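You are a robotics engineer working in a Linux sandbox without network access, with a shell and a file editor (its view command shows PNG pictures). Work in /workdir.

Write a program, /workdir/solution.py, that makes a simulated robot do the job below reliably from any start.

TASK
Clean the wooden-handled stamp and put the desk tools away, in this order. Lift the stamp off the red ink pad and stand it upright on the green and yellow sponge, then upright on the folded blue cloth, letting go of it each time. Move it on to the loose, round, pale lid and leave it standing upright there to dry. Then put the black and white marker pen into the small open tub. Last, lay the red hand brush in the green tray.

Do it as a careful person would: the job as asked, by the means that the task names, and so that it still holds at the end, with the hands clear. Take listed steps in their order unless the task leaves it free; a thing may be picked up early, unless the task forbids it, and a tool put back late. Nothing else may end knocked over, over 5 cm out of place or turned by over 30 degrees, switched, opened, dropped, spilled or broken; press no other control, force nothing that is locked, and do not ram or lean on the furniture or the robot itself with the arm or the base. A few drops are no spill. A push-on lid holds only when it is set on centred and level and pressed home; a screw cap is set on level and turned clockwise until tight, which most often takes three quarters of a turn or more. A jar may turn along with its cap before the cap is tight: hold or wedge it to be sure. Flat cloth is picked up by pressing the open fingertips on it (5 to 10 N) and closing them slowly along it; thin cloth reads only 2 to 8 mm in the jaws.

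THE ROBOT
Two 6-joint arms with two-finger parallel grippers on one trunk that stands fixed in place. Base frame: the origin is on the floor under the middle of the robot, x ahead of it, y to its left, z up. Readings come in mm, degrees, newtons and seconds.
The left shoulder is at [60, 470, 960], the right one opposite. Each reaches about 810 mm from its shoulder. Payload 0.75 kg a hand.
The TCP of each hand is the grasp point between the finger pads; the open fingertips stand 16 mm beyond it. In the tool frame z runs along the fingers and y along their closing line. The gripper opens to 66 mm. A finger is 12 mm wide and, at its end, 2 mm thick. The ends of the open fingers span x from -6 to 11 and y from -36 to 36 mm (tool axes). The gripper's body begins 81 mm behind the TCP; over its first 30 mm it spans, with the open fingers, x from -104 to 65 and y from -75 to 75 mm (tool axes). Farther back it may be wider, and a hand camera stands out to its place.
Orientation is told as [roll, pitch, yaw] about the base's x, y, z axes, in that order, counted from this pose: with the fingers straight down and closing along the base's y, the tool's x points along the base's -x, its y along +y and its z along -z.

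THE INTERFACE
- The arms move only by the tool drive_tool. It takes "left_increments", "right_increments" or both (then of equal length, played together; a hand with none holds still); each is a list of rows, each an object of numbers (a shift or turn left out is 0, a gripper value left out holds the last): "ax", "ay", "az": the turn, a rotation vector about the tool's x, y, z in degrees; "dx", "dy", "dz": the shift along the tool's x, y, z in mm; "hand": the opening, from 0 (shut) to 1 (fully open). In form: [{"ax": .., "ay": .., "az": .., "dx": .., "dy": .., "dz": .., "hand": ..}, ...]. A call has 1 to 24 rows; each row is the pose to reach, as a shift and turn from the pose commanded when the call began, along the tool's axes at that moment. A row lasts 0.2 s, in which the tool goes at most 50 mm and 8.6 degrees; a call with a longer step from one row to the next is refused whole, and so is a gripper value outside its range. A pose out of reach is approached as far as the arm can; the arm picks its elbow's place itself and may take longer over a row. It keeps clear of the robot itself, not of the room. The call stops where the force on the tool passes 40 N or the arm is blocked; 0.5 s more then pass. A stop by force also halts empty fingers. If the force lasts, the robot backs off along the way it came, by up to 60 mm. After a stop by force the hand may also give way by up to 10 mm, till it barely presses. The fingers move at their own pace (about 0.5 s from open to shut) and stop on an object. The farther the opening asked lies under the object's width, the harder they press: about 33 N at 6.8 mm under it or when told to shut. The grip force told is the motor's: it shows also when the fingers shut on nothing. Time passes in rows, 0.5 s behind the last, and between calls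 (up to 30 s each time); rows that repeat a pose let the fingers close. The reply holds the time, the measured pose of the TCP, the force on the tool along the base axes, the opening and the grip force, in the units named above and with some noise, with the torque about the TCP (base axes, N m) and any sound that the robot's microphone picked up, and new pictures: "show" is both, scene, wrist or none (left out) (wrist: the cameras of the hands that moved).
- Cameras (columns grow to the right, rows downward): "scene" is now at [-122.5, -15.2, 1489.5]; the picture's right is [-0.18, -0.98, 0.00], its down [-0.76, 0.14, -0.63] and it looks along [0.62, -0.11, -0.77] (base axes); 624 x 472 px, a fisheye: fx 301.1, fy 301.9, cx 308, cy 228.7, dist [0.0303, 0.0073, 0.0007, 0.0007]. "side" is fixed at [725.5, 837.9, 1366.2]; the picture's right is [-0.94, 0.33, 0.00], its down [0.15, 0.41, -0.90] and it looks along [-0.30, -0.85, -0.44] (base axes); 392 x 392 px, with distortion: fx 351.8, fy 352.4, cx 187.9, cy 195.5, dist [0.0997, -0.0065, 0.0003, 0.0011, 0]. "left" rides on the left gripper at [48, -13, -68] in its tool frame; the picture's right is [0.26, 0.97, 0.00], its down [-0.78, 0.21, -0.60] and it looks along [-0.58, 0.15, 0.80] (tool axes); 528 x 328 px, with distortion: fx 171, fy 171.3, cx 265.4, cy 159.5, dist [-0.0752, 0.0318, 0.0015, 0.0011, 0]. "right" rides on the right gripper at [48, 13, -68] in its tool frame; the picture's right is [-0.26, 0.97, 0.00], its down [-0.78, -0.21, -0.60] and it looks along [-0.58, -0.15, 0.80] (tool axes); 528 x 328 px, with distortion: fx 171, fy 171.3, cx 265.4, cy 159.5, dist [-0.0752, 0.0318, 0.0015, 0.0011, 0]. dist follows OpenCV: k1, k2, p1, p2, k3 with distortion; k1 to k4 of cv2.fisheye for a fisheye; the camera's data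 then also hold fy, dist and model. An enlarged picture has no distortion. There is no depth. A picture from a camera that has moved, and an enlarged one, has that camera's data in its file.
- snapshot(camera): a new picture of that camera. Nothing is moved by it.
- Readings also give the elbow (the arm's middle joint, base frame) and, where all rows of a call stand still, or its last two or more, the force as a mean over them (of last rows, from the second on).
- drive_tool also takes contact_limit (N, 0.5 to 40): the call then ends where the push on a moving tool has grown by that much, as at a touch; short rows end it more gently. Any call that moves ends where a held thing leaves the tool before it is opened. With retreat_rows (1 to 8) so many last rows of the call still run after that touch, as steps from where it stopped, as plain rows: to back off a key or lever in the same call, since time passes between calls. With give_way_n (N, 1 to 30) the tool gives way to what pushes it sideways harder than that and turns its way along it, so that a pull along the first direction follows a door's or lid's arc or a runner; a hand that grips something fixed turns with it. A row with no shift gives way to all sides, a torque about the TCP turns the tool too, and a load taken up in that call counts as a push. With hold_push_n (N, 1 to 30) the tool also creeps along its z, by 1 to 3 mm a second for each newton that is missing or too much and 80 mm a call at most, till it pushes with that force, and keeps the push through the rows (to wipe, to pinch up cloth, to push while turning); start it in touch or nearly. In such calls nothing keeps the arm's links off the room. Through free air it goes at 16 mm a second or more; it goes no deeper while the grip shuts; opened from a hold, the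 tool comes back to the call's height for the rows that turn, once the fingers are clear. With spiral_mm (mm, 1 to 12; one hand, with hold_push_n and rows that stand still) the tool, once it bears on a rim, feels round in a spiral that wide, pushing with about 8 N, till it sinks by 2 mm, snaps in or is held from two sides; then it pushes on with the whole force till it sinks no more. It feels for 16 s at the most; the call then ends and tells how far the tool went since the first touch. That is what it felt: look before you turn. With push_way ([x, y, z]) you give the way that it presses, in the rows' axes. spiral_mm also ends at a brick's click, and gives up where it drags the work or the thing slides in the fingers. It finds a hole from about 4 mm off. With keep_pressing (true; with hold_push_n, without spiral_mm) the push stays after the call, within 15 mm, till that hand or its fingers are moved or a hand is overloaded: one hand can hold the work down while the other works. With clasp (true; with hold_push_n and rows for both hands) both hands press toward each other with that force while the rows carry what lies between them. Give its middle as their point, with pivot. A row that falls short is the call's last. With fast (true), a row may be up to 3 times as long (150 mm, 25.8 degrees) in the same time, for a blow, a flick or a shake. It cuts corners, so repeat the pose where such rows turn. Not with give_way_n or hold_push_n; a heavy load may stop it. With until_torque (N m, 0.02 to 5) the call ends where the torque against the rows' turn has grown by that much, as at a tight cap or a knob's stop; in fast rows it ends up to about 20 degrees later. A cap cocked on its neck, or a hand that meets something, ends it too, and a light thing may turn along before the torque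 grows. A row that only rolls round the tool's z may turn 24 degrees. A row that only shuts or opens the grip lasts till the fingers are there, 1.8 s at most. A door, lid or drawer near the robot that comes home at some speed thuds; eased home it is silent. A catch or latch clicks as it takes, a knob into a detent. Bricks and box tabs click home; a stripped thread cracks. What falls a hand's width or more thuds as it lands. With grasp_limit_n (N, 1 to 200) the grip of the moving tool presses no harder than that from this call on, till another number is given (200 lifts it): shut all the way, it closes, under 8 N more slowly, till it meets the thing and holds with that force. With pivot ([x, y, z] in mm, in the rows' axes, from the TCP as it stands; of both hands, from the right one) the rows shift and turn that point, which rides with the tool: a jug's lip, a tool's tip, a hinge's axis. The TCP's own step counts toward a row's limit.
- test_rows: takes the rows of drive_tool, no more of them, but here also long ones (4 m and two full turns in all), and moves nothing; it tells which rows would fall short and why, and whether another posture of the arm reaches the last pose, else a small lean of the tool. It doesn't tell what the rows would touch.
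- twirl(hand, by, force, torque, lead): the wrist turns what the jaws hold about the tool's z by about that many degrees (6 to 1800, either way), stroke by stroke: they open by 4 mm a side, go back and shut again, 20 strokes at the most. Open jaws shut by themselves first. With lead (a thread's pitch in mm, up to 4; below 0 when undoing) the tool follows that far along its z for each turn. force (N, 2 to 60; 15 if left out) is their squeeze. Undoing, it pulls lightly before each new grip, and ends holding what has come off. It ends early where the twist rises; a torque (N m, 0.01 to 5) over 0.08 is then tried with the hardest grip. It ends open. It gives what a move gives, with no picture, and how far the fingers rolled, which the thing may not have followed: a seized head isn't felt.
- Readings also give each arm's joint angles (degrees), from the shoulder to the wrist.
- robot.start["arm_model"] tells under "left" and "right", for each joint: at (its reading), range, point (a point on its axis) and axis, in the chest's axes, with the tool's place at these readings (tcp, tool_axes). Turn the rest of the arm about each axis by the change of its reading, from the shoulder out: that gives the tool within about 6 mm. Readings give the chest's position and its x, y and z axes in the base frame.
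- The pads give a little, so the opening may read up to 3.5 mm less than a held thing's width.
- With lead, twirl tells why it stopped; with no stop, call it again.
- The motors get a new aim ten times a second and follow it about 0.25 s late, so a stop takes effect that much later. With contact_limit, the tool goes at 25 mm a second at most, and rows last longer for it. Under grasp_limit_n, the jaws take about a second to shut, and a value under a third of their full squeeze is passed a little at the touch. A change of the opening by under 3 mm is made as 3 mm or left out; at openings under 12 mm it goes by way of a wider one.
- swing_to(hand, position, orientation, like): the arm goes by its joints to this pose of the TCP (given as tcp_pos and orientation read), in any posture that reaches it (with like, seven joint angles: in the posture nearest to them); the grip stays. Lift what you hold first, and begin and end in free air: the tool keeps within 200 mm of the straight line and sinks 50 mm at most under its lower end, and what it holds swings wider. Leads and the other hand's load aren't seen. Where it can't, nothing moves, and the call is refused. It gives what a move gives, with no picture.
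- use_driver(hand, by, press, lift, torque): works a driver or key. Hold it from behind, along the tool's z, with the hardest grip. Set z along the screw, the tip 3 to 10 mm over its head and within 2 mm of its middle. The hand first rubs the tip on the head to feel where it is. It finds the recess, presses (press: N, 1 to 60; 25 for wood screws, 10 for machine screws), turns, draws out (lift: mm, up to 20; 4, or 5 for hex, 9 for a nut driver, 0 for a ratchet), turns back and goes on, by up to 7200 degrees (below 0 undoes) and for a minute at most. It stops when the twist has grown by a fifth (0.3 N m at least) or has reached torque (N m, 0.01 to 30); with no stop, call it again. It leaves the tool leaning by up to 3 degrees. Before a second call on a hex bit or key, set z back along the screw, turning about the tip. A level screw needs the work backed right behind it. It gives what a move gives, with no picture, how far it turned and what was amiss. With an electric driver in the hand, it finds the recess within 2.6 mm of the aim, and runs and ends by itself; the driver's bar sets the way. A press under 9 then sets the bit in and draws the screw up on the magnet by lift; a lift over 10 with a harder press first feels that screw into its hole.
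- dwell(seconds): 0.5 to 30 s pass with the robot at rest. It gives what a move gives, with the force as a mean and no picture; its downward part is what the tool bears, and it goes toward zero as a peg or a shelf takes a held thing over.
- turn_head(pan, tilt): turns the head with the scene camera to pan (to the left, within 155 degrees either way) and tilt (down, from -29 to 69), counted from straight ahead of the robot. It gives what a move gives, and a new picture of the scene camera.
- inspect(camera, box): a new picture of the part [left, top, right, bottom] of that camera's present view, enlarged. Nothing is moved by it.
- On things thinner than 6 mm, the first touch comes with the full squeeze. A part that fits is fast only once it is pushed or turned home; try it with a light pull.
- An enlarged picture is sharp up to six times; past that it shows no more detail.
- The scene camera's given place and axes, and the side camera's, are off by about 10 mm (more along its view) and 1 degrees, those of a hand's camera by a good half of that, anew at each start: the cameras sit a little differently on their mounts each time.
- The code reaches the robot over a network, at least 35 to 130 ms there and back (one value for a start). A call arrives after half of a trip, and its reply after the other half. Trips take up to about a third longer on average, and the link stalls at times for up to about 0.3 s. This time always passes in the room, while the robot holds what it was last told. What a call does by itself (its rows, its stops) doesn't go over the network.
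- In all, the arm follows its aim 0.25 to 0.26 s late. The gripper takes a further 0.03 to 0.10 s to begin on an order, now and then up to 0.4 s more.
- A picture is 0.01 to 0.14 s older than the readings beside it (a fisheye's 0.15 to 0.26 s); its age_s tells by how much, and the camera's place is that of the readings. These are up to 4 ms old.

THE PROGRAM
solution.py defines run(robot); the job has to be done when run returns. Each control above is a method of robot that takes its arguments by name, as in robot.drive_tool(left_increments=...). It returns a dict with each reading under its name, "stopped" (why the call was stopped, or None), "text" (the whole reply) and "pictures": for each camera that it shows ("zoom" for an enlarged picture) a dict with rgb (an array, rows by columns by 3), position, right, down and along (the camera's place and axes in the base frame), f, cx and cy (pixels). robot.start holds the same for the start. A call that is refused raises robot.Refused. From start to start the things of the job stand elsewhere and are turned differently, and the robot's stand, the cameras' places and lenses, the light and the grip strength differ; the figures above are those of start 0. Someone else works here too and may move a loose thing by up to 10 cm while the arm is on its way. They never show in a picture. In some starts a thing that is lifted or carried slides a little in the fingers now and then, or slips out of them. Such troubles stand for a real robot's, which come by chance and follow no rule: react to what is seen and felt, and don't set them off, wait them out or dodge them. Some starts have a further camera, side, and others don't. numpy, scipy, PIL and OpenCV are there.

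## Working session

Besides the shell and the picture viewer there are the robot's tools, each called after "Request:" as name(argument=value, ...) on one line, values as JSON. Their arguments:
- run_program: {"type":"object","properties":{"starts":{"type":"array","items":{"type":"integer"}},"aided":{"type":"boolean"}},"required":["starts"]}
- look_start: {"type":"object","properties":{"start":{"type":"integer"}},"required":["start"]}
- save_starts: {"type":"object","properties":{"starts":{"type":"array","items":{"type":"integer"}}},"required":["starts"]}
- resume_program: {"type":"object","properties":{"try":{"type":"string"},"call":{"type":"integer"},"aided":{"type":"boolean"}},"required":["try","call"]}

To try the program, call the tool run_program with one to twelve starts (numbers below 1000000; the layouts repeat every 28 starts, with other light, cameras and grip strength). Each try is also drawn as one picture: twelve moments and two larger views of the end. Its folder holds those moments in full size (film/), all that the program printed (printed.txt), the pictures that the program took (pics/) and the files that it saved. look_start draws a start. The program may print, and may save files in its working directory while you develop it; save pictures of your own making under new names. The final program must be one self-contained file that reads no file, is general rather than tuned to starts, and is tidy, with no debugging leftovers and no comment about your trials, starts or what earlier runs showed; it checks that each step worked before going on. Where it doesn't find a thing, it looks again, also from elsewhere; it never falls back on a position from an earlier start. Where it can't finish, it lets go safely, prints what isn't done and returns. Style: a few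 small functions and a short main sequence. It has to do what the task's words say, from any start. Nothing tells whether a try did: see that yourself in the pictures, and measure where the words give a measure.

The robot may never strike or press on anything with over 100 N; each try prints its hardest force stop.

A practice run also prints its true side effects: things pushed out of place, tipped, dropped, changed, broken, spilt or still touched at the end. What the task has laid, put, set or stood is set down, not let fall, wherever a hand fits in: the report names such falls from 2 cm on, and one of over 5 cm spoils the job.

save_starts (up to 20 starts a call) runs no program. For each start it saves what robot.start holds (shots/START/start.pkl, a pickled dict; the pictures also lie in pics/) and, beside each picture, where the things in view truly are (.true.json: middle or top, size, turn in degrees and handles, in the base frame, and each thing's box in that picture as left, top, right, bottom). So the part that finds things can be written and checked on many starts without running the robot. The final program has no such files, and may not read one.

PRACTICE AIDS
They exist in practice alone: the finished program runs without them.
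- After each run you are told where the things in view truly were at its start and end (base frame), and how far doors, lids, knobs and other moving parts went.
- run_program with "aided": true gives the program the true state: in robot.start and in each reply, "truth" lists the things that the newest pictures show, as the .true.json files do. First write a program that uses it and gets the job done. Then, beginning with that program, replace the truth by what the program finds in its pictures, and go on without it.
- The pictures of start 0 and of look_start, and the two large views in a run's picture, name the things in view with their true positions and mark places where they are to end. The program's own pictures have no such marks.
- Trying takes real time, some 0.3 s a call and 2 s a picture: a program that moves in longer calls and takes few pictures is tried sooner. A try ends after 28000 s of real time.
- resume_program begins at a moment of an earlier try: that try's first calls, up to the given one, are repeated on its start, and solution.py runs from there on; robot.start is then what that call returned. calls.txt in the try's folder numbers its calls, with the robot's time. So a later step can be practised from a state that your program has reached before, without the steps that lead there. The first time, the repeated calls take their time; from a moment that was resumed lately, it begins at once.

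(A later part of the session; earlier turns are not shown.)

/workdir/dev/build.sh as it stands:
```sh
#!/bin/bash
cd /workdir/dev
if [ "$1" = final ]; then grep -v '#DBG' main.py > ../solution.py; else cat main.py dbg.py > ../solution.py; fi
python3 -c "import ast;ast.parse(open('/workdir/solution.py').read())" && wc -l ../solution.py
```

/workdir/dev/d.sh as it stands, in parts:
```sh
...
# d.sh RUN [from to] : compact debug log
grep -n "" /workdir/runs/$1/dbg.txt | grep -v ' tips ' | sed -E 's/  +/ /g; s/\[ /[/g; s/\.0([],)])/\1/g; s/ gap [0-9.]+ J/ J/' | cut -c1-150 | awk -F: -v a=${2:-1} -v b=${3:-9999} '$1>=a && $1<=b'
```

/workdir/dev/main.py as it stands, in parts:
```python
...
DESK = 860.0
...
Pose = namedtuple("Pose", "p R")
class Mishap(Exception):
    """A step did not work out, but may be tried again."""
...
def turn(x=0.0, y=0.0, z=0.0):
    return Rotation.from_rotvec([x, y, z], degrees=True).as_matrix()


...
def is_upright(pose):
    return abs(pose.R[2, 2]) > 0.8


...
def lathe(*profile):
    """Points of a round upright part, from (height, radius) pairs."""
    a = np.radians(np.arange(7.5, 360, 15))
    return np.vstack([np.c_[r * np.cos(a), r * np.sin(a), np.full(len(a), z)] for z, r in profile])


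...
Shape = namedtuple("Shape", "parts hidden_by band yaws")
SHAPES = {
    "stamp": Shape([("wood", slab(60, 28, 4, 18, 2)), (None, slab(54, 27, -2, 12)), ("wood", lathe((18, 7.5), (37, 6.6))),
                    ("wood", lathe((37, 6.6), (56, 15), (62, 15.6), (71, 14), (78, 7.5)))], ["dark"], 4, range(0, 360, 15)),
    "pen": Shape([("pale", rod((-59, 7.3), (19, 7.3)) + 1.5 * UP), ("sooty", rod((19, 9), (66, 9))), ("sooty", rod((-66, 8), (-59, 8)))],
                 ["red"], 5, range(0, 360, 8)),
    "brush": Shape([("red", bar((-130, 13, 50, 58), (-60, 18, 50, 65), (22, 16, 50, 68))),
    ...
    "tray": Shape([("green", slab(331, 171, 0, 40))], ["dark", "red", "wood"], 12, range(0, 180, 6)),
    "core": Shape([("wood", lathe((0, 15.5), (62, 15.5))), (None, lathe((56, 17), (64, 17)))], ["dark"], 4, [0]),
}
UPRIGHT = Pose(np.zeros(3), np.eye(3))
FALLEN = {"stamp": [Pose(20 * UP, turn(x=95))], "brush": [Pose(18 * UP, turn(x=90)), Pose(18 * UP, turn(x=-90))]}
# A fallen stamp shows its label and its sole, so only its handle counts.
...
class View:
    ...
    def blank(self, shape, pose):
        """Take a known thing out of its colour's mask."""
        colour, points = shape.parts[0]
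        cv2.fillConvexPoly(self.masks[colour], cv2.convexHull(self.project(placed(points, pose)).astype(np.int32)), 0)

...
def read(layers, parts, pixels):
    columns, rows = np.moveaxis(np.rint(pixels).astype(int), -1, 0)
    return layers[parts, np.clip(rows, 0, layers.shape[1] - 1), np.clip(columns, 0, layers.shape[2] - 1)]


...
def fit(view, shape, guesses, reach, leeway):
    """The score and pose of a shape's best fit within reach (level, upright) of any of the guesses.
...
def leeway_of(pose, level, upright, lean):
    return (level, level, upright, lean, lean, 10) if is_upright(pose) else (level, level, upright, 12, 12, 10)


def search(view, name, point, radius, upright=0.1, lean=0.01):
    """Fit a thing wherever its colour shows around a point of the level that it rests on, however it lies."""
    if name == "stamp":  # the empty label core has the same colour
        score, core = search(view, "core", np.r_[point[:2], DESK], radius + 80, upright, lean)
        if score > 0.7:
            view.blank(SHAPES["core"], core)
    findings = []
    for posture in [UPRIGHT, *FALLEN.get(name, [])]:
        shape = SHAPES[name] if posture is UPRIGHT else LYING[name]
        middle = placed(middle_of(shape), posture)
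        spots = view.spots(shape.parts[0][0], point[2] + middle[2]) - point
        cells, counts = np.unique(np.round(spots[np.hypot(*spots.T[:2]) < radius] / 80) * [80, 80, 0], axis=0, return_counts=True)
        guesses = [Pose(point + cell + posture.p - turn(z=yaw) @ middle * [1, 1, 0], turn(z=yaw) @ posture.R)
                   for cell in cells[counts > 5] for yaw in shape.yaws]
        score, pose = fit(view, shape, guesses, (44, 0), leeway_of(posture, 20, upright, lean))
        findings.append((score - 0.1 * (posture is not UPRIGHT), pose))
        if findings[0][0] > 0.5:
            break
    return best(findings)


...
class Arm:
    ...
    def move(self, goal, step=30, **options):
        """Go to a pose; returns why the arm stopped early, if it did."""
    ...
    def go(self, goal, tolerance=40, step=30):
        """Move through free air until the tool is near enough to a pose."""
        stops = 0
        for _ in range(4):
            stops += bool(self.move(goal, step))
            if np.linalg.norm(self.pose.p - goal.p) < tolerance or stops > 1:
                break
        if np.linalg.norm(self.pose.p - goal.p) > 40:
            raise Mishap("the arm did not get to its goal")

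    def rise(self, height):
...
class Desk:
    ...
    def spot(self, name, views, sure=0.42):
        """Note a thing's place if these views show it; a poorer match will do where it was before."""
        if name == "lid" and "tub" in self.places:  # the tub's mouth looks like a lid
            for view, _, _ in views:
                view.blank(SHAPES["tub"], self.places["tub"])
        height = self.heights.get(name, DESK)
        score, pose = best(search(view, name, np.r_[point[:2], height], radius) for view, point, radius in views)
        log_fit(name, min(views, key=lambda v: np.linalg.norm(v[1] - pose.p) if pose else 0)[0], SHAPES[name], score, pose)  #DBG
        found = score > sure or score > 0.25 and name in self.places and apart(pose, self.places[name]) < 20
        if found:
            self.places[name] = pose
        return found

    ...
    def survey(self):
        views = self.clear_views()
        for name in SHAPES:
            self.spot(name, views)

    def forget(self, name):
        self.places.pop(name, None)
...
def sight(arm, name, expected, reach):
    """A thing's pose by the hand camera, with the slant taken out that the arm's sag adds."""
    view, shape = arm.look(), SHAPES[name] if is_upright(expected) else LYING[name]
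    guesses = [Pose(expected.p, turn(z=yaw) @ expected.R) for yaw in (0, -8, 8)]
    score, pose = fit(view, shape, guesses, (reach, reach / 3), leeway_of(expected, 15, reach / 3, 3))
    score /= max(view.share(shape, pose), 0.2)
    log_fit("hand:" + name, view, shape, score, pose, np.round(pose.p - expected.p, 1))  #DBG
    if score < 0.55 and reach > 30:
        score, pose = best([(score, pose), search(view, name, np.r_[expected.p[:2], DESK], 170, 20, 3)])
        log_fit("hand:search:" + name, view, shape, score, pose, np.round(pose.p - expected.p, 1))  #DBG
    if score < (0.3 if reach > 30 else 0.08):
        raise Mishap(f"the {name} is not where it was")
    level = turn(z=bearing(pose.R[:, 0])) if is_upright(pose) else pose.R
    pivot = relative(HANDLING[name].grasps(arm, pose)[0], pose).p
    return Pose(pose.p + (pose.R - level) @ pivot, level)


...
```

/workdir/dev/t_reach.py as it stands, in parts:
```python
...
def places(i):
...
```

```bash
cd /workdir/dev && cp main.py main_v3.py && python3 - <<'E'
s=open('main.py').read()
def rep(a,b):
    global s
    assert s.count(a)==1,(a,s.count(a))
    s=s.replace(a,b)
rep('''    if name == "stamp":  # the empty label core has the same colour
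        score, core = search(view, "core", np.r_[point[:2], DESK], radius + 80, upright, lean)
        if score > 0.7:
            view.blank(SHAPES["core"], core)
''','')
core='''    "core": Shape([("wood", lathe((0, 15.5), (62, 15.5))), (None, lathe((56, 17), (64, 17)))], ["dark"], 4, [0]),
'''
rep(core,'')
rep('SHAPES = {\n','SHAPES = {\n'+core)
rep('''UPRIGHT = Pose(np.zeros(3), np.eye(3))
''','''LOOKALIKES = {"lid": "tub", "stamp": "core"}  # the tub's mouth, and the brown core of a roll of labels
UPRIGHT = Pose(np.zeros(3), np.eye(3))
''')
rep('''        if name == "lid" and "tub" in self.places:  # the tub's mouth looks like a lid
            for view, _, _ in views:
                view.blank(SHAPES["tub"], self.places["tub"])
''','''        lookalike = LOOKALIKES.get(name)
        if lookalike in self.places:
            for view, _, _ in views:
                view.blank(SHAPES[lookalike], self.places[lookalike])
''')
rep('''            self.spot(name, views)

    def forget''','''            self.spot(name, views, sure=0.7 if name == "core" else 0.42)

    def forget''')
rep('''        stops = 0
        for _ in range(4):
            stops += bool(self.move(goal, step))
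            if np.linalg.norm(self.pose.p - goal.p) < tolerance or stops > 1:
                break
''','''        for _ in range(4):
            stopped = self.move(goal, step)
            if stopped:
                raise Mishap(stopped)
            if np.linalg.norm(self.pose.p - goal.p) < tolerance:
                break
''')
rep('''    guesses = [Pose(expected.p, turn(z=yaw) @ expected.R) for yaw in (0, -8, 8)]
    score, pose = fit(view, shape, guesses, (reach, reach / 3), leeway_of(expected, 15, reach / 3, 3))
''','''    guesses = [Pose(expected.p, turn(z=yaw) @ expected.R) for yaw in (0, -8, 8)]
    depth = reach / 3 if name == "stamp" or is_upright(expected) else 2
    score, pose = fit(view, shape, guesses, (reach, depth), leeway_of(expected, 15, depth, 3))
''')
rep('''search(view, name, np.r_[expected.p[:2], DESK], 170, 20, 3)])''','''search(view, name, np.r_[expected.p[:2], DESK], 170, depth, 3)])''')
open('main.py','w').write(s)
E
./build.sh; grep -h '"name"' /workdir/shots/1/*/*.true.json /workdir/shots/1/*.true.json 2>/dev/null | sort | uniq -c | head -30
```

```text
858 ../solution.py
      1 {"time_s": 0.0, "things": [{"name": "rubber stamp", "centre": [274.0, 118.0, 913.0], "size": [62.0, 32.0, 78.0], "yaw": -90.0, "tilt": 0, "foot_top_z": [874.0, 952.0], "handles": [[274.0, 118.0, 935.0]], "box": [-321, -203, 41, 2]}, {"name": "sponge", "centre": [552.0, 193.0, 876.0], "corners": [[599.0, 167.0, 863.0], [558.0, 246.0, 877.0], [505.0, 219.0, 863.0], [546.0, 139.0, 863.0]], "top_z": 892.0, "box": [94, 139, 137, 151]}, {"name": "folded cleaning cloth", "centre": [460.0, -12.0, 870.0], "size": [161.0, 168.0, 20.0], "yaw": 0.0, "tilt": 0, "foot_top_z": [859.0, 881.0], "box": [-316, -43, 63, 138]}, {"name": "lid", "centre": [290.0, -42.0, 865.0], "size": [90.0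, 90.0, 10.0], "yaw": -90.0, "tilt": 0, "foot_top_z": [860.0, 869.0], "box": [-836, -522, -176, -54]}, {"name": "marker pen", "centre": [242.0, -170.0, 869.0], "size": [135.0, 20.0, 18.0], "yaw": 127.0, "tilt": 0, "foot_top_z": [860.0, 878.0]}, {"name": "tub", "top": [381.0, -198.0, 864.0], "size": [53.0, 53.0], "yaw": -67.0}, {"name": "hand brush", "centre": [279.0, -454.0, 899.0], "size": [284.0, 36.0, 78.0], "yaw": 82.0, "tilt": 0, "foot_top_z": [860.0, 938.0], "handles": [[267.0, -538.0, 923.0]]}, {"name": "display tray", "top": [458.0, -469.0, 864.0], "size": [327.0, 167.0], "yaw": 103.0}, {"name": "small bowl cover tub", "centre": [381.0, -198.0, 894.0], "size": [82.0, 82.0, 67.0], "yaw": -67.0, "tilt": 0, "foot_top_z": [860.0, 927.0]}, {"name": "delivery note", "centre": [420.0, 318.0, 860.0], "size": [127.0, 76.0, 0.0], "yaw": -90.0, "tilt": 0, "foot_top_z": [860.0, 860.0], "box": [143, 89, 206, 132]}, {"name": "display tray", "centre": [458.0, -469.0, 880.0], "size": [335.0, 175.0, 40.0], "yaw": 103.0, "tilt": 0, "foot_top_z": [860.0, 900.0]}, {"name": "kitchen scale", "centre": [555.0, 493.0, 869.0], "size": [170.0, 220.0, 18.0], "yaw": 0.0, "tilt": 0, "foot_top_z": [860.0, 878.0], "box": [198, 144, 289, 204]}, {"name": "empty label core", "centre": [530.0, 298.0, 891.0], "size": [32.0, 30.0, 62.0], "yaw": -90.0, "tilt": 0, "foot_top_z": [860.0, 922.0]}, {"name": "kitchen scale tare button", "centre": [610.0, 407.0, 879.0], "handles": [[610.0, 407.0, 881.0]], "moves": "slides", "axis": [0.0, 0.0, -1.0], "now": -0.0, "shut_open": [0.0, 2.0]}]}
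      1 {"time_s": 0.0, "things": [{"name": "rubber stamp", "centre": [274.0, 118.0, 913.0], "size": [62.0, 32.0, 78.0], "yaw": -90.0, "tilt": 0, "foot_top_z": [874.0, 952.0], "handles": [[274.0, 118.0, 935.0]], "box": [203, 290, 231, 319]}, {"name": "sponge", "centre": [552.0, 193.0, 876.0], "corners": [[599.0, 167.0, 863.0], [558.0, 246.0, 877.0], [505.0, 219.0, 863.0], [546.0, 139.0, 863.0]], "top_z": 892.0, "box": [174, 221, 210, 252]}, {"name": "folded cleaning cloth", "centre": [460.0, -12.0, 870.0], "size": [161.0, 168.0, 20.0], "yaw": 0.0, "tilt": 0, "foot_top_z": [859.0, 881.0], "box": [232, 223, 295, 277]}, {"name": "lid", "centre": [290.0, -42.0, 865.0], "size": [90.0, 90.0, 10.0], "yaw": -90.0, "tilt": 0, "foot_top_z": [860.0, 869.0], "box": [264, 282, 300, 313]}, {"name": "marker pen", "centre": [242.0, -170.0, 869.0], "size": [135.0, 20.0, 18.0], "yaw": 127.0, "tilt": 0, "foot_top_z": [860.0, 878.0], "box": [317, 282, 356, 323]}, {"name": "tub", "top": [381.0, -198.0, 864.0], "size": [53.0, 53.0], "yaw": -67.0}, {"name": "hand brush", "centre": [279.0, -454.0, 899.0], "size": [284.0, 36.0, 78.0], "yaw": 82.0, "tilt": 0, "foot_top_z": [860.0, 938.0], "handles": [[267.0, -538.0, 923.0]], "box": [384, 244, 481, 267]}, {"name": "display tray", "top": [458.0, -469.0, 864.0], "size": [327.0, 167.0], "yaw": 103.0}, {"name": "small bowl cover tub", "centre": [381.0, -198.0, 894.0], "size": [82.0, 82.0, 67.0], "yaw": -67.0, "tilt": 0, "foot_top_z": [860.0, 927.0], "box": [317, 231, 349, 270]}, {"name": "delivery note", "centre": [420.0, 318.0, 860.0], "size": [127.0, 76.0, 0.0], "yaw": -90.0, "tilt": 0, "foot_top_z": [860.0, 860.0], "box": [128, 265, 174, 297]}, {"name": "display tray", "centre": [458.0, -469.0, 880.0], "size": [335.0, 175.0, 40.0], "yaw": 103.0, "tilt":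 0, "foot_top_z": [860.0, 900.0], "box": [348, 183, 463, 262]}, {"name": "kitchen scale", "centre": [555.0, 493.0, 869.0], "size": [170.0, 220.0, 18.0], "yaw": 0.0, "tilt": 0, "foot_top_z": [860.0, 878.0], "box": [73, 227, 141, 281]}, {"name": "empty label core", "centre": [530.0, 298.0, 891.0], "size": [32.0, 30.0, 62.0], "yaw": -90.0, "tilt": 0, "foot_top_z": [860.0, 922.0], "box": [149, 232, 165, 254]}, {"name": "kitchen scale tare button", "centre": [610.0, 407.0, 879.0], "handles": [[610.0, 407.0, 881.0]], "moves": "slides", "axis": [0.0, 0.0, -1.0], "now": -0.0, "shut_open": [0.0, 2.0]}]}
      1 {"time_s": 0.0, "things": [{"name": "rubber stamp", "centre": [274.0, 118.0, 913.0], "size": [62.0, 32.0, 78.0], "yaw": -90.0, "tilt": 0, "foot_top_z": [874.0, 952.0], "handles": [[274.0, 118.0, 935.0]], "box": [208, 218, 230, 247]}, {"name": "sponge", "centre": [552.0, 193.0, 876.0], "corners": [[599.0, 167.0, 863.0], [558.0, 246.0, 877.0], [505.0, 219.0, 863.0], [546.0, 139.0, 863.0]], "top_z": 892.0, "box": [132, 274, 179, 310]}, {"name": "folded cleaning cloth", "centre": [460.0, -12.0, 870.0], "size": [161.0, 168.0, 20.0], "yaw": 0.0, "tilt": 0, "foot_top_z": [859.0, 881.0], "box": [108, 229, 180, 269]}, {"name": "lid", "centre": [290.0, -42.0, 865.0], "size": [90.0, 90.0, 10.0], "yaw": -90.0, "tilt": 0, "foot_top_z": [860.0, 869.0], "box": [168, 219, 194, 234]}, {"name": "marker pen", "centre": [242.0, -170.0, 869.0], "size": [135.0, 20.0, 18.0], "yaw": 127.0, "tilt": 0, "foot_top_z": [860.0, 878.0], "box": [152, 204, 189, 213]}, {"name": "tub", "top": [381.0, -198.0, 864.0], "size": [53.0, 53.0], "yaw": -67.0}, {"name": "hand brush", "centre": [279.0, -454.0, 899.0], "size": [284.0, 36.0, 78.0], "yaw": 82.0, "tilt": 0, "foot_top_z": [860.0, 938.0], "handles": [[267.0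, -538.0, 923.0]], "box": [108, 165, 138, 192]}, {"name": "display tray", "top": [458.0, -469.0, 864.0], "size": [327.0, 167.0], "yaw": 103.0}, {"name": "small bowl cover tub", "centre": [381.0, -198.0, 894.0], "size": [82.0, 82.0, 67.0], "yaw": -67.0, "tilt": 0, "foot_top_z": [860.0, 927.0], "box": [120, 196, 144, 223]}, {"name": "delivery note", "centre": [420.0, 318.0, 860.0], "size": [127.0, 76.0, 0.0], "yaw": -90.0, "tilt": 0, "foot_top_z": [860.0, 860.0], "box": [203, 282, 265, 325]}, {"name": "display tray", "centre": [458.0, -469.0, 880.0], "size": [335.0, 175.0, 40.0], "yaw": 103.0, "tilt": 0, "foot_top_z": [860.0, 900.0], "box": [33, 176, 126, 220]}, {"name": "kitchen scale", "centre": [555.0, 493.0, 869.0], "size": [170.0, 220.0, 18.0], "yaw": 0.0, "tilt": 0, "foot_top_z": [860.0, 878.0], "box": [179, 324, 337, 404]}, {"name": "empty label core", "centre": [530.0, 298.0, 891.0], "size": [32.0, 30.0, 62.0], "yaw": -90.0, "tilt": 0, "foot_top_z": [860.0, 922.0], "box": [184, 290, 199, 323]}, {"name": "kitchen scale tare button", "centre": [610.0, 407.0, 879.0], "handles": [[610.0, 407.0, 881.0]], "moves": "slides", "axis": [0.0, 0.0, -1.0], "now": -0.0, "shut_open": [0.0, 2.0], "box": [191, 360, 201, 369]}]}
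      1 {"time_s": 0.0, "things": [{"name": "rubber stamp", "centre": [274.0, 118.0, 913.0], "size": [62.0, 32.0, 78.0], "yaw": -90.0, "tilt": 0, "foot_top_z": [874.0, 952.0], "handles": [[274.0, 118.0, 935.0]], "box": [568, -401, 1285, -26]}, {"name": "sponge", "centre": [552.0, 193.0, 876.0], "corners": [[599.0, 167.0, 863.0], [558.0, 246.0, 877.0], [505.0, 219.0, 863.0], [546.0, 139.0, 863.0]], "top_z": 892.0, "box": [500, 107, 590, 142]}, {"name": "folded cleaning cloth", "centre": [460.0, -12.0, 870.0], "size": [161.0, 168.0, 20.0], "yaw": 0.0, "tilt": 0, "foot_top_z": [859.0, 881.0], "box": [378, 71, 482, 140]}, {"name": "lid", "centre": [290.0, -42.0, 865.0], "size": [90.0, 90.0, 10.0], "yaw": -90.0, "tilt": 0, "foot_top_z": [860.0, 869.0], "box": [389, -9, 460, 62]}, {"name": "marker pen", "centre": [242.0, -170.0, 869.0], "size": [135.0, 20.0, 18.0], "yaw": 127.0, "tilt": 0, "foot_top_z": [860.0, 878.0], "box": [307, -31, 384, 63]}, {"name": "tub", "top": [381.0, -198.0, 864.0], "size": [53.0, 53.0], "yaw": -67.0}, {"name": "hand brush", "centre": [279.0, -454.0, 899.0], "size": [284.0, 36.0, 78.0], "yaw": 82.0, "tilt": 0, "foot_top_z": [860.0, 938.0], "handles": [[267.0, -538.0, 923.0]], "box": [119, 78, 268, 115]}, {"name": "display tray", "top": [458.0, -469.0, 864.0], "size": [327.0, 167.0], "yaw": 103.0}, {"name": "small bowl cover tub", "centre": [381.0, -198.0, 894.0], "size": [82.0, 82.0, 67.0], "yaw": -67.0, "tilt": 0, "foot_top_z": [860.0, 927.0], "box": [312, 87, 363, 126]}, {"name": "delivery note", "centre": [420.0, 318.0, 860.0], "size": [127.0, 76.0, 0.0], "yaw": -90.0, "tilt": 0, "foot_top_z": [860.0, 860.0], "box": [633, -122, 1095, 70]}, {"name": "display tray", "centre": [458.0, -469.0, 880.0], "size": [335.0, 175.0, 40.0], "yaw": 103.0, "tilt":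 0, "foot_top_z": [860.0, 900.0], "box": [153, 101, 300, 206]}, {"name": "kitchen scale", "centre": [555.0, 493.0, 869.0], "size": [170.0, 220.0, 18.0], "yaw": 0.0, "tilt": 0, "foot_top_z": [860.0, 878.0], "box": [692, 3, 1030, 148]}, {"name": "empty label core", "centre": [530.0, 298.0, 891.0], "size": [32.0, 30.0, 62.0], "yaw": -90.0, "tilt": 0, "foot_top_z": [860.0, 922.0], "box": [603, 79, 835, 131]}, {"name": "kitchen scale tare button", "centre": [610.0, 407.0, 879.0], "handles": [[610.0, 407.0, 881.0]], "moves": "slides", "axis": [0.0, 0.0, -1.0], "now": -0.0, "shut_open": [0.0, 2.0], "box": [747, 124, 802, 137]}]}
```

Request:
run_program(starts=[9,1,2,5,6,13,15,20], aided=true)

```text
start 9: the program ran to its end; ended at 233 s after 187 calls; force stops 0; side effects: none; picture: runs/018_start9/film.png
truly, at the start (base frame, mm): rubber stamp middle [274.0, 104.0, 913.0], turned -90.0 degrees; sponge middle [550.0, 203.0, 876.0]; folded cleaning cloth middle [540.0, -52.0, 870.0], turned -84.0 degrees; lid middle [290.0, -56.0, 865.0], turned -90.0 degrees; marker pen middle [270.0, -189.0, 869.0], turned -25.0 degrees; tub top [467.0, -256.0, 864.0], turned -15.0 degrees; hand brush middle [260.0, -563.0, 899.0], turned 99.0 degrees; display tray top [460.0, -530.0, 864.0], turned 105.0 degrees; small bowl cover tub middle [467.0, -256.0, 894.0], turned -15.0 degrees; display tray middle [460.0, -530.0, 880.0], turned 105.0 degrees; delivery note middle [420.0, 304.0, 860.0], turned -90.0 degrees; kitchen scale middle [555.0, 479.0, 869.0], turned 0.0 degrees; empty label core middle [530.0, 284.0, 891.0], turned -90.0 degrees
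truly, at the end (base frame, mm): rubber stamp middle [296.0, -56.0, 908.0], turned -60.0 degrees; sponge middle [549.0, 204.0, 876.0]; folded cleaning cloth middle [540.0, -53.0, 870.0], turned -84.0 degrees; lid middle [291.0, -56.0, 865.0], turned -90.0 degrees; marker pen middle [479.0, -241.0, 918.0], turned 51.0 degrees; tub top [469.0, -254.0, 864.0], turned -15.0 degrees; hand brush middle [481.0, -559.0, 903.0], turned 106.0 degrees; display tray top [460.0, -530.0, 864.0], turned 105.0 degrees; kitchen scale middle [555.0, 479.0, 869.0], turned 0.0 degrees; delivery note middle [420.0, 304.0, 860.0], turned -90.0 degrees; empty label core middle [530.0, 284.0, 891.0], turned -90.0 degrees
truly, parts that move: kitchen scale tare button slides from 0 (shut) to 2 (open) mm: -0 at the start, -0 to -0 on the way, -0 at the end; top bench drawer slides from 0 (shut) to 400 (open) mm: 0 at the start, 0 to 0 on the way, 0 at the end; front carton flap turns from 0 (shut) to 150 (open) degrees: 128 at the start, 128 to 128 on the way, 128 at the end; clear key slides from 0 (shut) to 4 (open) mm: -0 at the start, -0 to -0 on the way, -0 at the end; print key slides from 0 (shut) to 4 (open) mm: -0 at the start, -0 to -0 on the way, -0 at the end; left carton flap turns from 0 (shut) to 150 (open) degrees: 108 at the start, 108 to 108 on the way, 108 at the end; station power switch turns from -12 (shut) to 12 (open) degrees: 12 at the start, 12 to 12 on the way, 12 at the end; right carton flap turns from 0 (shut) to 150 (open) degrees: 112 at the start, 112 to 112 on the way, 112 at the end
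Done.

start 1: the program ran to its end; ended at 254 s after 199 calls; force stops 0; side effects: none; picture: runs/018_start1/film.png
truly, at the start (base frame, mm): rubber stamp middle [274.0, 118.0, 913.0], turned -90.0 degrees; sponge middle [552.0, 193.0, 876.0]; folded cleaning cloth middle [460.0, -12.0, 870.0], turned 0.0 degrees; lid middle [290.0, -42.0, 865.0], turned -90.0 degrees; marker pen middle [242.0, -170.0, 869.0], turned 127.0 degrees; tub top [381.0, -198.0, 864.0], turned -67.0 degrees; hand brush middle [279.0, -454.0, 899.0], turned 82.0 degrees; display tray top [458.0, -469.0, 864.0], turned 103.0 degrees; small bowl cover tub middle [381.0, -198.0, 894.0], turned -67.0 degrees; delivery note middle [420.0, 318.0, 860.0], turned -90.0 degrees; display tray middle [458.0, -469.0, 880.0], turned 103.0 degrees; kitchen scale middle [555.0, 493.0, 869.0], turned 0.0 degrees; empty label core middle [530.0, 298.0, 891.0], turned -90.0 degrees; kitchen scale tare button middle [610.0, 407.0, 879.0], slid to -0.0 (shut 0.0, open 2.0)
truly, at the end (base frame, mm): rubber stamp middle [291.0, -40.0, 908.0], turned -65.0 degrees; sponge middle [552.0, 193.0, 876.0]; folded cleaning cloth middle [461.0, -16.0, 870.0], turned 0.0 degrees; lid middle [290.0, -41.0, 865.0], turned -90.0 degrees; marker pen middle [389.0, -182.0, 918.0], turned 68.0 degrees; tub top [382.0, -197.0, 864.0], turned -66.0 degrees; hand brush middle [471.0, -489.0, 903.0], turned 103.0 degrees; display tray top [458.0, -469.0, 864.0], turned 103.0 degrees; kitchen scale middle [555.0, 493.0, 869.0], turned 0.0 degrees; delivery note middle [420.0, 318.0, 860.0], turned -90.0 degrees; empty label core middle [530.0, 298.0, 891.0], turned -90.0 degrees; kitchen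 scale tare button middle [610.0, 407.0, 879.0], slid to -0.0 (shut 0.0, open 2.0)
truly, parts that move: kitchen scale tare button slides from 0 (shut) to 2 (open) mm: -0 at the start, -0 to -0 on the way, -0 at the end; top bench drawer slides from 0 (shut) to 400 (open) mm: 0 at the start, 0 to 0 on the way, 0 at the end; front carton flap turns from 0 (shut) to 150 (open) degrees: 128 at the start, 128 to 128 on the way, 128 at the end; clear key slides from 0 (shut) to 4 (open) mm: -0 at the start, -0 to -0 on the way, -0 at the end; left carton flap turns from 0 (shut) to 150 (open) degrees: 108 at the start, 108 to 108 on the way, 108 at the end; print key slides from 0 (shut) to 4 (open) mm: -0 at the start, -0 to -0 on the way, -0 at the end; station power switch turns from -12 (shut) to 12 (open) degrees: 12 at the start, 12 to 12 on the way, 12 at the end; right carton flap turns from 0 (shut) to 150 (open) degrees: 112 at the start, 112 to 112 on the way, 112 at the end
Done.

start 2: the program ran to its end; ended at 245 s after 191 calls; force stops 0; side effects: none; picture: runs/018_start2/film.png
truly, at the start (base frame, mm): rubber stamp middle [274.0, 88.0, 913.0], turned -90.0 degrees; sponge middle [521.0, 146.0, 876.0]; folded cleaning cloth middle [548.0, -30.0, 870.0], turned 97.0 degrees; lid middle [290.0, -72.0, 865.0], turned -90.0 degrees; marker pen middle [219.0, -340.0, 869.0], turned -91.0 degrees; tub top [440.0, -272.0, 864.0], turned -80.0 degrees; hand brush middle [280.0, -411.0, 899.0], turned -90.0 degrees; display tray top [418.0, -567.0, 864.0], turned 84.0 degrees; small bowl cover tub middle [440.0, -272.0, 894.0], turned -80.0 degrees; kitchen scale middle [555.0, 463.0, 869.0], turned 0.0 degrees; delivery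 note middle [420.0, 288.0, 860.0], turned -90.0 degrees; empty label core middle [530.0, 268.0, 891.0], turned -90.0 degrees; display tray middle [418.0, -567.0, 880.0], turned 84.0 degrees; print key middle [693.0, 362.0, 901.0], slid to -0.0 (shut 0.0, open 4.0); clear key middle [693.0, 304.0, 901.0], slid to -0.0 (shut 0.0, open 4.0); top bench drawer middle [431.0, 302.0, 728.0], slid to 0.0 (shut 0.0, open 400.0)
truly, at the end (base frame, mm): rubber stamp middle [293.0, -72.0, 908.0], turned -58.0 degrees; sponge middle [521.0, 145.0, 876.0]; folded cleaning cloth middle [549.0, -33.0, 870.0], turned 97.0 degrees; lid middle [291.0, -71.0, 865.0], turned -90.0 degrees; marker pen middle [454.0, -258.0, 918.0], turned 49.0 degrees; tub top [443.0, -271.0, 864.0], turned -80.0 degrees; hand brush middle [440.0, -572.0, 903.0], turned -99.0 degrees; display tray top [418.0, -567.0, 864.0], turned 84.0 degrees; kitchen scale middle [555.0, 463.0, 869.0], turned 0.0 degrees; delivery note middle [420.0, 288.0, 860.0], turned -90.0 degrees
truly, parts that move: print key slides from 0 (shut) to 4 (open) mm: -0 at the start, -0 to -0 on the way, -0 at the end; clear key slides from 0 (shut) to 4 (open) mm: -0 at the start, -0 to -0 on the way, -0 at the end; top bench drawer slides from 0 (shut) to 400 (open) mm: 0 at the start, 0 to 0 on the way, 0 at the end; kitchen scale tare button slides from 0 (shut) to 2 (open) mm: -0 at the start, -0 to -0 on the way, -0 at the end; front carton flap turns from 0 (shut) to 150 (open) degrees: 128 at the start, 128 to 128 on the way, 128 at the end; left carton flap turns from 0 (shut) to 150 (open) degrees: 108 at the start, 108 to 108 on the way, 108 at the end; station power switch turns from -12 (shut) to 12 (open) degrees: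 12 at the start, 12 to 12 on the way, 12 at the end; right carton flap turns from 0 (shut) to 150 (open) degrees: 112 at the start, 112 to 112 on the way, 112 at the end
Done.

start 5: the program ran to its end; ended at 219 s after 178 calls; force stops 0; side effects: none; picture: runs/018_start5/film.png
truly, at the start (base frame, mm): rubber stamp middle [324.0, 124.0, 913.0], turned -90.0 degrees; sponge middle [514.0, 187.0, 876.0]; folded cleaning cloth middle [612.0, -5.0, 870.0], turned -142.0 degrees; lid middle [340.0, -36.0, 865.0], turned -90.0 degrees; marker pen middle [330.0, -291.0, 869.0], turned 85.0 degrees; tub top [416.0, -190.0, 864.0], turned -47.0 degrees; hand brush middle [271.0, -384.0, 899.0], turned -93.0 degrees; display tray top [478.0, -564.0, 864.0], turned 113.0 degrees; small bowl cover tub middle [416.0, -190.0, 894.0], turned -47.0 degrees; delivery note middle [470.0, 324.0, 860.0], turned -90.0 degrees; kitchen scale middle [605.0, 499.0, 869.0], turned 0.0 degrees; empty label core middle [580.0, 304.0, 891.0], turned -90.0 degrees
truly, at the end (base frame, mm): rubber stamp middle [348.0, -38.0, 908.0], turned -99.0 degrees; sponge middle [514.0, 188.0, 876.0]; folded cleaning cloth middle [612.0, -4.0, 870.0], turned -142.0 degrees; lid middle [340.0, -37.0, 865.0], turned -90.0 degrees; marker pen middle [426.0, -173.0, 918.0], turned 57.0 degrees; tub top [418.0, -188.0, 864.0], turned -47.0 degrees; hand brush middle [504.0, -565.0, 903.0], turned -69.0 degrees; display tray top [478.0, -564.0, 864.0], turned 113.0 degrees; delivery note middle [470.0, 324.0, 860.0], turned -90.0 degrees; kitchen scale middle [605.0, 499.0, 869.0], turned 0.0 degrees
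truly, parts that move: top bench drawer slides from 0 (shut) to 400 (open) mm: 0 at the start, 0 to 0 on the way, 0 at the end; front carton flap turns from 0 (shut) to 150 (open) degrees: 128 at the start, 128 to 128 on the way, 128 at the end; clear key slides from 0 (shut) to 4 (open) mm: -0 at the start, -0 to -0 on the way, -0 at the end; print key slides from 0 (shut) to 4 (open) mm: -0 at the start, -0 to -0 on the way, -0 at the end; station power switch turns from -12 (shut) to 12 (open) degrees: 12 at the start, 12 to 12 on the way, 12 at the end; kitchen scale tare button slides from 0 (shut) to 2 (open) mm: -0 at the start, -0 to -0 on the way, -0 at the end; left carton flap turns from 0 (shut) to 150 (open) degrees: 108 at the start, 108 to 108 on the way, 108 at the end; right carton flap turns from 0 (shut) to 150 (open) degrees: 112 at the start, 112 to 112 on the way, 112 at the end
Done.

start 6: the program ran to its end; ended at 209 s after 171 calls; force stops 0; side effects: none; picture: runs/018_start6/film.png
truly, at the start (base frame, mm): rubber stamp middle [242.0, 180.0, 913.0], turned -90.0 degrees; sponge middle [296.0, 299.0, 876.0]; folded cleaning cloth middle [486.0, 140.0, 870.0], turned -51.0 degrees; lid middle [258.0, 20.0, 865.0], turned -90.0 degrees; marker pen middle [242.0, -175.0, 869.0], turned 73.0 degrees; tub top [343.0, -143.0, 864.0], turned -149.0 degrees; hand brush middle [227.0, -414.0, 899.0], turned -86.0 degrees; display tray top [502.0, -310.0, 864.0], turned -178.0 degrees; small bowl cover tub middle [343.0, -143.0, 894.0], turned -149.0 degrees; ink pad middle [278.0, 180.0, 868.0], turned -90.0 degrees; display tray middle [502.0, -310.0, 880.0], turned -178.0 degrees; delivery note middle [388.0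, 380.0, 860.0], turned -90.0 degrees; empty label core middle [498.0, 360.0, 891.0], turned -90.0 degrees; front carton flap middle [694.0, 5.0, 1007.0], turned to 128.0 degrees (shut 0.0, open 150.0)
truly, at the end (base frame, mm): rubber stamp middle [259.0, 18.0, 908.0], turned -97.0 degrees; sponge middle [295.0, 300.0, 876.0]; folded cleaning cloth middle [487.0, 138.0, 870.0], turned -51.0 degrees; lid middle [258.0, 20.0, 865.0], turned -90.0 degrees; marker pen middle [348.0, -124.0, 918.0], turned 69.0 degrees; tub top [344.0, -141.0, 864.0], turned -149.0 degrees; hand brush middle [491.0, -313.0, 903.0], turned 1.0 degrees; display tray top [502.0, -310.0, 864.0], turned -178.0 degrees; delivery note middle [388.0, 380.0, 860.0], turned -90.0 degrees; kitchen scale middle [523.0, 555.0, 869.0], turned 0.0 degrees; empty label core middle [498.0, 360.0, 891.0], turned -90.0 degrees
truly, parts that move: front carton flap turns from 0 (shut) to 150 (open) degrees: 128 at the start, 128 to 128 on the way, 128 at the end; kitchen scale tare button slides from 0 (shut) to 2 (open) mm: -0 at the start, -0 to -0 on the way, -0 at the end; top bench drawer slides from 0 (shut) to 400 (open) mm: 0 at the start, 0 to 0 on the way, 0 at the end; clear key slides from 0 (shut) to 4 (open) mm: -0 at the start, -0 to -0 on the way, -0 at the end; print key slides from 0 (shut) to 4 (open) mm: -0 at the start, -0 to -0 on the way, -0 at the end; station power switch turns from -12 (shut) to 12 (open) degrees: 12 at the start, 12 to 12 on the way, 12 at the end; left carton flap turns from 0 (shut) to 150 (open) degrees: 108 at the start, 108 to 108 on the way, 108 at the end; left cupboard door turns from 0 (shut) to 105 (open) degrees: 0 at the start, 0 to 0 on the way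, 0 at the end
Done.

start 13: the program ran to its end; ended at 231 s after 177 calls; force stops 0; side effects: none; picture: runs/018_start13/film.png
truly, at the start (base frame, mm): rubber stamp middle [274.0, 18.0, 913.0], turned -90.0 degrees; sponge middle [456.0, 88.0, 876.0]; folded cleaning cloth middle [518.0, -79.0, 870.0], turned -90.0 degrees; lid middle [290.0, -142.0, 865.0], turned -90.0 degrees; marker pen middle [239.0, -289.0, 869.0], turned 51.0 degrees; tub top [491.0, -252.0, 864.0], turned 139.0 degrees; hand brush middle [260.0, -550.0, 899.0], turned 73.0 degrees; display tray top [437.0, -531.0, 864.0], turned 95.0 degrees; small bowl cover tub middle [491.0, -252.0, 894.0], turned 139.0 degrees; display tray middle [437.0, -531.0, 880.0], turned 95.0 degrees; kitchen scale middle [555.0, 393.0, 869.0], turned 0.0 degrees; delivery note middle [420.0, 218.0, 860.0], turned -90.0 degrees; empty label core middle [530.0, 198.0, 891.0], turned -90.0 degrees
truly, at the end (base frame, mm): rubber stamp middle [293.0, -141.0, 908.0], turned -70.0 degrees; sponge middle [451.0, 86.0, 876.0]; folded cleaning cloth middle [518.0, -79.0, 870.0], turned -90.0 degrees; lid middle [292.0, -140.0, 865.0], turned -90.0 degrees; marker pen middle [504.0, -234.0, 918.0], turned 55.0 degrees; tub top [492.0, -248.0, 864.0], turned 139.0 degrees; hand brush middle [446.0, -548.0, 903.0], turned 98.0 degrees; display tray top [437.0, -531.0, 864.0], turned 95.0 degrees; kitchen scale middle [555.0, 393.0, 869.0], turned 0.0 degrees
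truly, parts that move: top bench drawer slides from 0 (shut) to 400 (open) mm: 0 at the start, 0 to 0 on the way, 0 at the end; front carton flap turns from 0 (shut) to 150 (open) degrees: 128 at the start, 128 to 128 on the way, 128 at the end; kitchen scale tare button slides from 0 (shut) to 2 (open) mm: -0 at the start, -0 to -0 on the way, -0 at the end; clear key slides from 0 (shut) to 4 (open) mm: -0 at the start, -0 to -0 on the way, -0 at the end; left carton flap turns from 0 (shut) to 150 (open) degrees: 108 at the start, 108 to 108 on the way, 108 at the end; right carton flap turns from 0 (shut) to 150 (open) degrees: 112 at the start, 112 to 112 on the way, 112 at the end; right cupboard door turns from 0 (shut) to 105 (open) degrees: 0 at the start, 0 to 0 on the way, 0 at the end; left cupboard door turns from 0 (shut) to 105 (open) degrees: 0 at the start, 0 to 0 on the way, 0 at the end
Done.

start 15: the program ran to its end; ended at 219 s after 180 calls; force stops 0; side effects: none; picture: runs/018_start15/film.png
truly, at the start (base frame, mm): rubber stamp middle [274.0, 124.0, 913.0], turned -90.0 degrees; sponge middle [517.0, 177.0, 876.0]; folded cleaning cloth middle [460.0, -6.0, 870.0], turned 0.0 degrees; lid middle [290.0, -36.0, 865.0], turned -90.0 degrees; marker pen middle [270.0, -206.0, 869.0], turned -90.0 degrees; tub top [492.0, -232.0, 864.0], turned 103.0 degrees; hand brush middle [280.0, -375.0, 899.0], turned -90.0 degrees; display tray top [436.0, -533.0, 864.0], turned 102.0 degrees; delivery note middle [420.0, 324.0, 860.0], turned -90.0 degrees; small bowl cover tub middle [492.0, -232.0, 894.0], turned 103.0 degrees; kitchen scale middle [555.0, 499.0, 869.0], turned 0.0 degrees; empty label core middle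 [530.0, 304.0, 891.0], turned -90.0 degrees; display tray middle [436.0, -533.0, 880.0], turned 102.0 degrees
truly, at the end (base frame, mm): rubber stamp middle [293.0, -36.0, 908.0], turned -97.0 degrees; sponge middle [515.0, 171.0, 876.0]; folded cleaning cloth middle [460.0, -6.0, 870.0], turned 0.0 degrees; lid middle [291.0, -37.0, 865.0], turned -90.0 degrees; marker pen middle [502.0, -215.0, 917.0], turned -122.0 degrees; tub top [494.0, -230.0, 864.0], turned 102.0 degrees; hand brush middle [440.0, -522.0, 903.0], turned -78.0 degrees; display tray top [436.0, -533.0, 864.0], turned 102.0 degrees; kitchen scale middle [555.0, 499.0, 869.0], turned 0.0 degrees; delivery note middle [420.0, 324.0, 860.0], turned -90.0 degrees; empty label core middle [530.0, 304.0, 891.0], turned -90.0 degrees
truly, parts that move: kitchen scale tare button slides from 0 (shut) to 2 (open) mm: -0 at the start, -0 to -0 on the way, -0 at the end; top bench drawer slides from 0 (shut) to 400 (open) mm: 0 at the start, 0 to 0 on the way, 0 at the end; front carton flap turns from 0 (shut) to 150 (open) degrees: 128 at the start, 128 to 128 on the way, 128 at the end; clear key slides from 0 (shut) to 4 (open) mm: -0 at the start, -0 to -0 on the way, -0 at the end; left carton flap turns from 0 (shut) to 150 (open) degrees: 108 at the start, 108 to 108 on the way, 108 at the end; print key slides from 0 (shut) to 4 (open) mm: -0 at the start, -0 to -0 on the way, -0 at the end; right carton flap turns from 0 (shut) to 150 (open) degrees: 112 at the start, 112 to 112 on the way, 112 at the end; left cupboard door turns from 0 (shut) to 105 (open) degrees: 0 at the start, 0 to 0 on the way, 0 at the end
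Done.

start 20: the program ran to its end; ended at 227 s after 181 calls; force stops 0; side effects: none; picture: runs/018_start20/film.png
truly, at the start (base frame, mm): rubber stamp middle [274.0, 116.0, 913.0], turned -90.0 degrees; sponge middle [488.0, 209.0, 876.0]; folded cleaning cloth middle [528.0, -17.0, 870.0], turned 104.0 degrees; lid middle [290.0, -44.0, 865.0], turned -90.0 degrees; marker pen middle [259.0, -182.0, 869.0], turned 12.0 degrees; tub top [470.0, -192.0, 864.0], turned 84.0 degrees; hand brush middle [248.0, -516.0, 899.0], turned 85.0 degrees; display tray top [425.0, -492.0, 864.0], turned -83.0 degrees; small bowl cover tub middle [470.0, -192.0, 894.0], turned 84.0 degrees; delivery note middle [420.0, 316.0, 860.0], turned -90.0 degrees; kitchen scale middle [555.0, 491.0, 869.0], turned 0.0 degrees; empty label core middle [530.0, 296.0, 891.0], turned -90.0 degrees; display tray middle [425.0, -492.0, 880.0], turned -83.0 degrees; ink pad middle [310.0, 116.0, 868.0], turned -90.0 degrees
truly, at the end (base frame, mm): rubber stamp middle [293.0, -43.0, 908.0], turned -63.0 degrees; sponge middle [488.0, 209.0, 876.0]; folded cleaning cloth middle [528.0, -19.0, 870.0], turned 104.0 degrees; lid middle [290.0, -43.0, 865.0], turned -90.0 degrees; marker pen middle [484.0, -180.0, 919.0], turned 45.0 degrees; tub top [471.0, -191.0, 864.0], turned 84.0 degrees; hand brush middle [432.0, -508.0, 903.0], turned 95.0 degrees; display tray top [425.0, -492.0, 864.0], turned -83.0 degrees; kitchen scale middle [555.0, 491.0, 869.0], turned 0.0 degrees; delivery note middle [420.0, 316.0, 860.0], turned -90.0 degrees; empty label core middle [530.0, 296.0, 891.0], turned -90.0 degrees
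truly, parts that move: kitchen scale tare button slides from 0 (shut) to 2 (open) mm: -0 at the start, -0 to -0 on the way, -0 at the end; top bench drawer slides from 0 (shut) to 400 (open) mm: 0 at the start, 0 to 0 on the way, 0 at the end; front carton flap turns from 0 (shut) to 150 (open) degrees: 128 at the start, 128 to 128 on the way, 128 at the end; clear key slides from 0 (shut) to 4 (open) mm: -0 at the start, -0 to -0 on the way, -0 at the end; print key slides from 0 (shut) to 4 (open) mm: -0 at the start, -0 to -0 on the way, -0 at the end; station power switch turns from -12 (shut) to 12 (open) degrees: 12 at the start, 12 to 12 on the way, 12 at the end; left carton flap turns from 0 (shut) to 150 (open) degrees: 108 at the start, 108 to 108 on the way, 108 at the end; right carton flap turns from 0 (shut) to 150 (open) degrees: 112 at the start, 112 to 112 on the way, 112 at the end
Done.
```

```bash
cd /workdir && cat dev/stats.py | head -30; python3 dev/stats.py 018; for r in runs/018*; do echo $r; grep -h 'truth left stamp\|offset\|PRINT\|core' $r/dbg.txt | sed -E 's/  +/ /g; s/\.0([],)])/\1/g; s/truth left stamp//' | tr '\n' ';' | cut -c1-420; echo; done
```

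```text
import sys,glob,re,collections
S=collections.defaultdict(list)
for pat in sys.argv[1:]:
  for f in sorted(glob.glob(f'/workdir/runs/{pat}*/dbg.txt')):
    r=f.split('/')[-2]; prev=None
    for l in open(f):
        m=re.match(r'\s+fit#(\d+) (.+?) (-?\d\.\d\d) ',l)
        if m: S[m[2]].append((float(m[3]),r.replace('_start',':'),int(m[1])))
        m=re.match(r'\s+dz (\S+)',l)
        if m: S['-|dz|'].append((-abs(float(m[1])),r.replace('_start',':'),float(m[1])))
for k,v in S.items():
    if k=='tips': continue
    if k=='pen in tub': print('  pen in tub, not there:',sorted([x for x in v if x[0]<0.5])[-3:]); v=[x for x in v if x[0]>=0.5]
    v.sort(); print(k,len(v),'med',v[len(v)//2][0],' '.join(f'{a}@{b}#{c}' for a,b,c in v[:7]))
core 8 med 0.99 0.99@018:1#6 0.99@018:13#6 0.99@018:15#6 0.99@018:2#6 0.99@018:20#6 0.99@018:5#6 0.99@018:6#7
stamp 88 med 0.94 0.64@018:5#10 0.67@018:5#11 0.72@018:2#10 0.73@018:2#11 0.78@018:5#6 0.78@018:9#10 0.8@018:9#11
pen 16 med 0.82 0.55@018:5#7 0.57@018:5#101 0.71@018:2#118 0.73@018:20#7 0.73@018:20#116 0.74@018:2#8 0.76@018:6#98
brush 32 med 0.84 0.0@018:6#136 0.46@018:5#138 0.66@018:5#8 0.68@018:13#110 0.69@018:5#173 0.74@018:20#150 0.74@018:5#139
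sponge 45 med 0.77 0.47@018:15#42 0.56@018:15#32 0.57@018:13#42 0.57@018:5#30 0.57@018:6#32 0.59@018:20#40 0.59@018:6#37
cloth 43 med 0.8 0.56@018:13#70 0.57@018:13#66 0.57@018:15#63 0.57@018:15#67 0.6@018:15#72 0.64@018:9#63 0.65@018:1#86
tub 58 med 0.83 0.22@018:20#109 0.34@018:9#107 0.36@018:13#107 0.41@018:2#116 0.43@018:2#146 0.46@018:20#142 0.5@018:9#139
lid 52 med 0.77 0.36@018:5#97 0.37@018:5#86 0.43@018:5#90 0.51@018:9#90 0.51@018:9#96 0.51@018:9#105 0.53@018:9#183
tray 46 med 0.7 0.43@018:9#163 0.48@018:9#167 0.49@018:9#171 0.5@018:6#156 0.53@018:5#159 0.53@018:5#163 0.55@018:5#154
hand:stamp 50 med 0.87 0.26@018:9#47 0.41@018:5#44 0.45@018:5#74 0.48@018:20#49 0.52@018:1#49 0.52@018:1#54 0.62@018:2#51
held:stamp 36 med 0.38 0.08@018:5#56 0.09@018:9#59 0.14@018:2#63 0.19@018:2#68 0.26@018:15#98 0.26@018:6#85 0.27@018:13#96
-|dz| 40 med -1.0 -4.0@018:13#-4.0 -4.0@018:9#-4.0 -3.8@018:2#3.8 -3.0@018:5#-3.0 -2.9@018:6#-2.9 -2.7@018:1#2.7 -2.5@018:15#-2.5
hand:search:stamp 2 med 0.99 0.62@018:1#49 0.99@018:1#54
  pen in tub, not there: [(0.0, '018:5', 100), (0.0, '018:6', 97), (0.0, '018:9', 108)]
pen in tub 16 med 0.98 0.55@018:13#108 0.59@018:1#131 0.93@018:15#145 0.93@018:15#179 0.98@018:1#197 0.98@018:13#175 0.98@018:2#152
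hand:brush 16 med 0.86 0.4@018:6#143 0.45@018:2#161 0.47@018:5#145 0.56@018:6#141 0.71@018:15#154 0.82@018:15#152 0.84@018:5#143
held:brush 14 med 0.6 0.48@018:9#167 0.49@018:20#166 0.49@018:9#163 0.5@018:9#171 0.55@018:13#127 0.57@018:5#154 0.59@018:5#163
hand:pen 16 med 0.88 0.38@018:15#116 0.53@018:15#118 0.64@018:1#167 0.68@018:20#120 0.75@018:1#169 0.75@018:13#145 0.85@018:9#112
held:pen 17 med 0.49 0.41@018:6#119 0.42@018:6#125 0.43@018:20#135 0.44@018:1#183 0.45@018:20#139 0.49@018:1#188 0.49@018:13#159
hand:search:pen 1 med 0.38 0.38@018:15#116
runs/018_start1
 fit#6 core 0.99 ([503, 288, 860], 3) None; offset [ 59.2 267. ];  ([559, 185, 931], -57, 0); offset [-10.7 -1.7]; offset [ 96.1 187. ];  ([464, -12, 919], -77, 0); offset [ 3. -1.2]; offset [165.4 27.4];  ([291, -40, 908], -65, 0); offset [-0.9 2. ]; offset [-1. 1.9];PRINT Done.;

runs/018_start13
 fit#6 core 0.99 ([530, 200, 860], 10) None; offset [-74.4 180.7];  ([459, 87, 931], -70, 0); offset [-3.1 -8.8]; offset [-59.6 161.9];  ([517, -76, 919], -83, 0); offset [-0.1 3.1]; offset [228.6 69.3];  ([293, -141, 908], -70, 0); offset [ 2.8 -1. ]; offset [ 2.8 -0.9];PRINT Done.;

runs/018_start15
 fit#6 core 0.99 ([567, 310, 860], -4) None; offset [-150.2 204.2];  ([516, 163, 931], -64, 0); offset [-2.5 -7.3]; offset [170.7 -52.1];  ([459, 2, 919], -80, 0); offset [-0.5 -6.6]; offset [171.8 44. ];  ([293, -36, 908], -97, 0); offset [1.6 1.6]; offset [2. 1.5];PRINT Done.;

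runs/018_start2
 fit#6 core 0.99 ([521, 246, 860], 14) None; offset [-34.9 240.9];  ([524, 151, 931], -63, 0); offset [ 5.5 -4.1]; offset [ 15.3 175.3];  ([545, -28, 919], -74, 0); offset [6.4 0.3]; offset [245.1 26.8];  ([293, -72, 908], -58, 0); offset [ 0.2 -0.1]; offset [ 0.2 -0.1];PRINT Done.;

runs/018_start20
 fit#6 core 0.99 ([512, 282, 860], -5) None; offset [184.8 131.4];  ([488, 202, 931], -63, 0); offset [-1.7 5.6]; offset [216.8 -27. ];  ([525, -14, 919], -77, 0); offset [ 1.3 -4.2]; offset [230.2 25.5];  ([293, -43, 908], -63, 0); offset [0.7 1.2]; offset [0.6 1.4];PRINT Done.;

runs/018_start5
 fit#6 core 0.99 ([570, 320, 860], 8) None; offset [181. 72.7];  ([517, 188, 931], -71, 0); offset [-3. -1.9]; offset [ 42.8 201.5];  ([604, 2, 919], -81, 0); offset [0.6 7.7]; offset [255.9 20. ];  ([348, -38, 908], -99, 0); offset [3.8 1.2]; offset [3.6 0.3];PRINT Done.;

runs/018_start6
 fit#7 core 0.99 ([506, 360, 860], -1) None; offset [ 58.6 115. ];  ([293, 290, 931], -68, 0); offset [-2.5 -8.9]; offset [-47.2 241.2];  ([489, 140, 919], -67, 0); offset [ 4.2 -0.5]; offset [230.7 126.3];  ([259, 18, 908], -97, 0); offset [-0. -0.2]; offset [ 0. -0.5];PRINT Done.;

runs/018_start9
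 fit#6 core 0.99 ([528, 285, 860], 15) None; offset [-285.9 25.3];  ([548, 193, 931], -58, 0); offset [-5. -8.7]; offset [ 33.8 235.5];  ([537, -46, 919], -76, 0); offset [0.2 5.1]; offset [237.6 9.1];  ([296, -56, 908], -60, 0); offset [1.2 1.6]; offset [1. 1.5];PRINT Done.;
```

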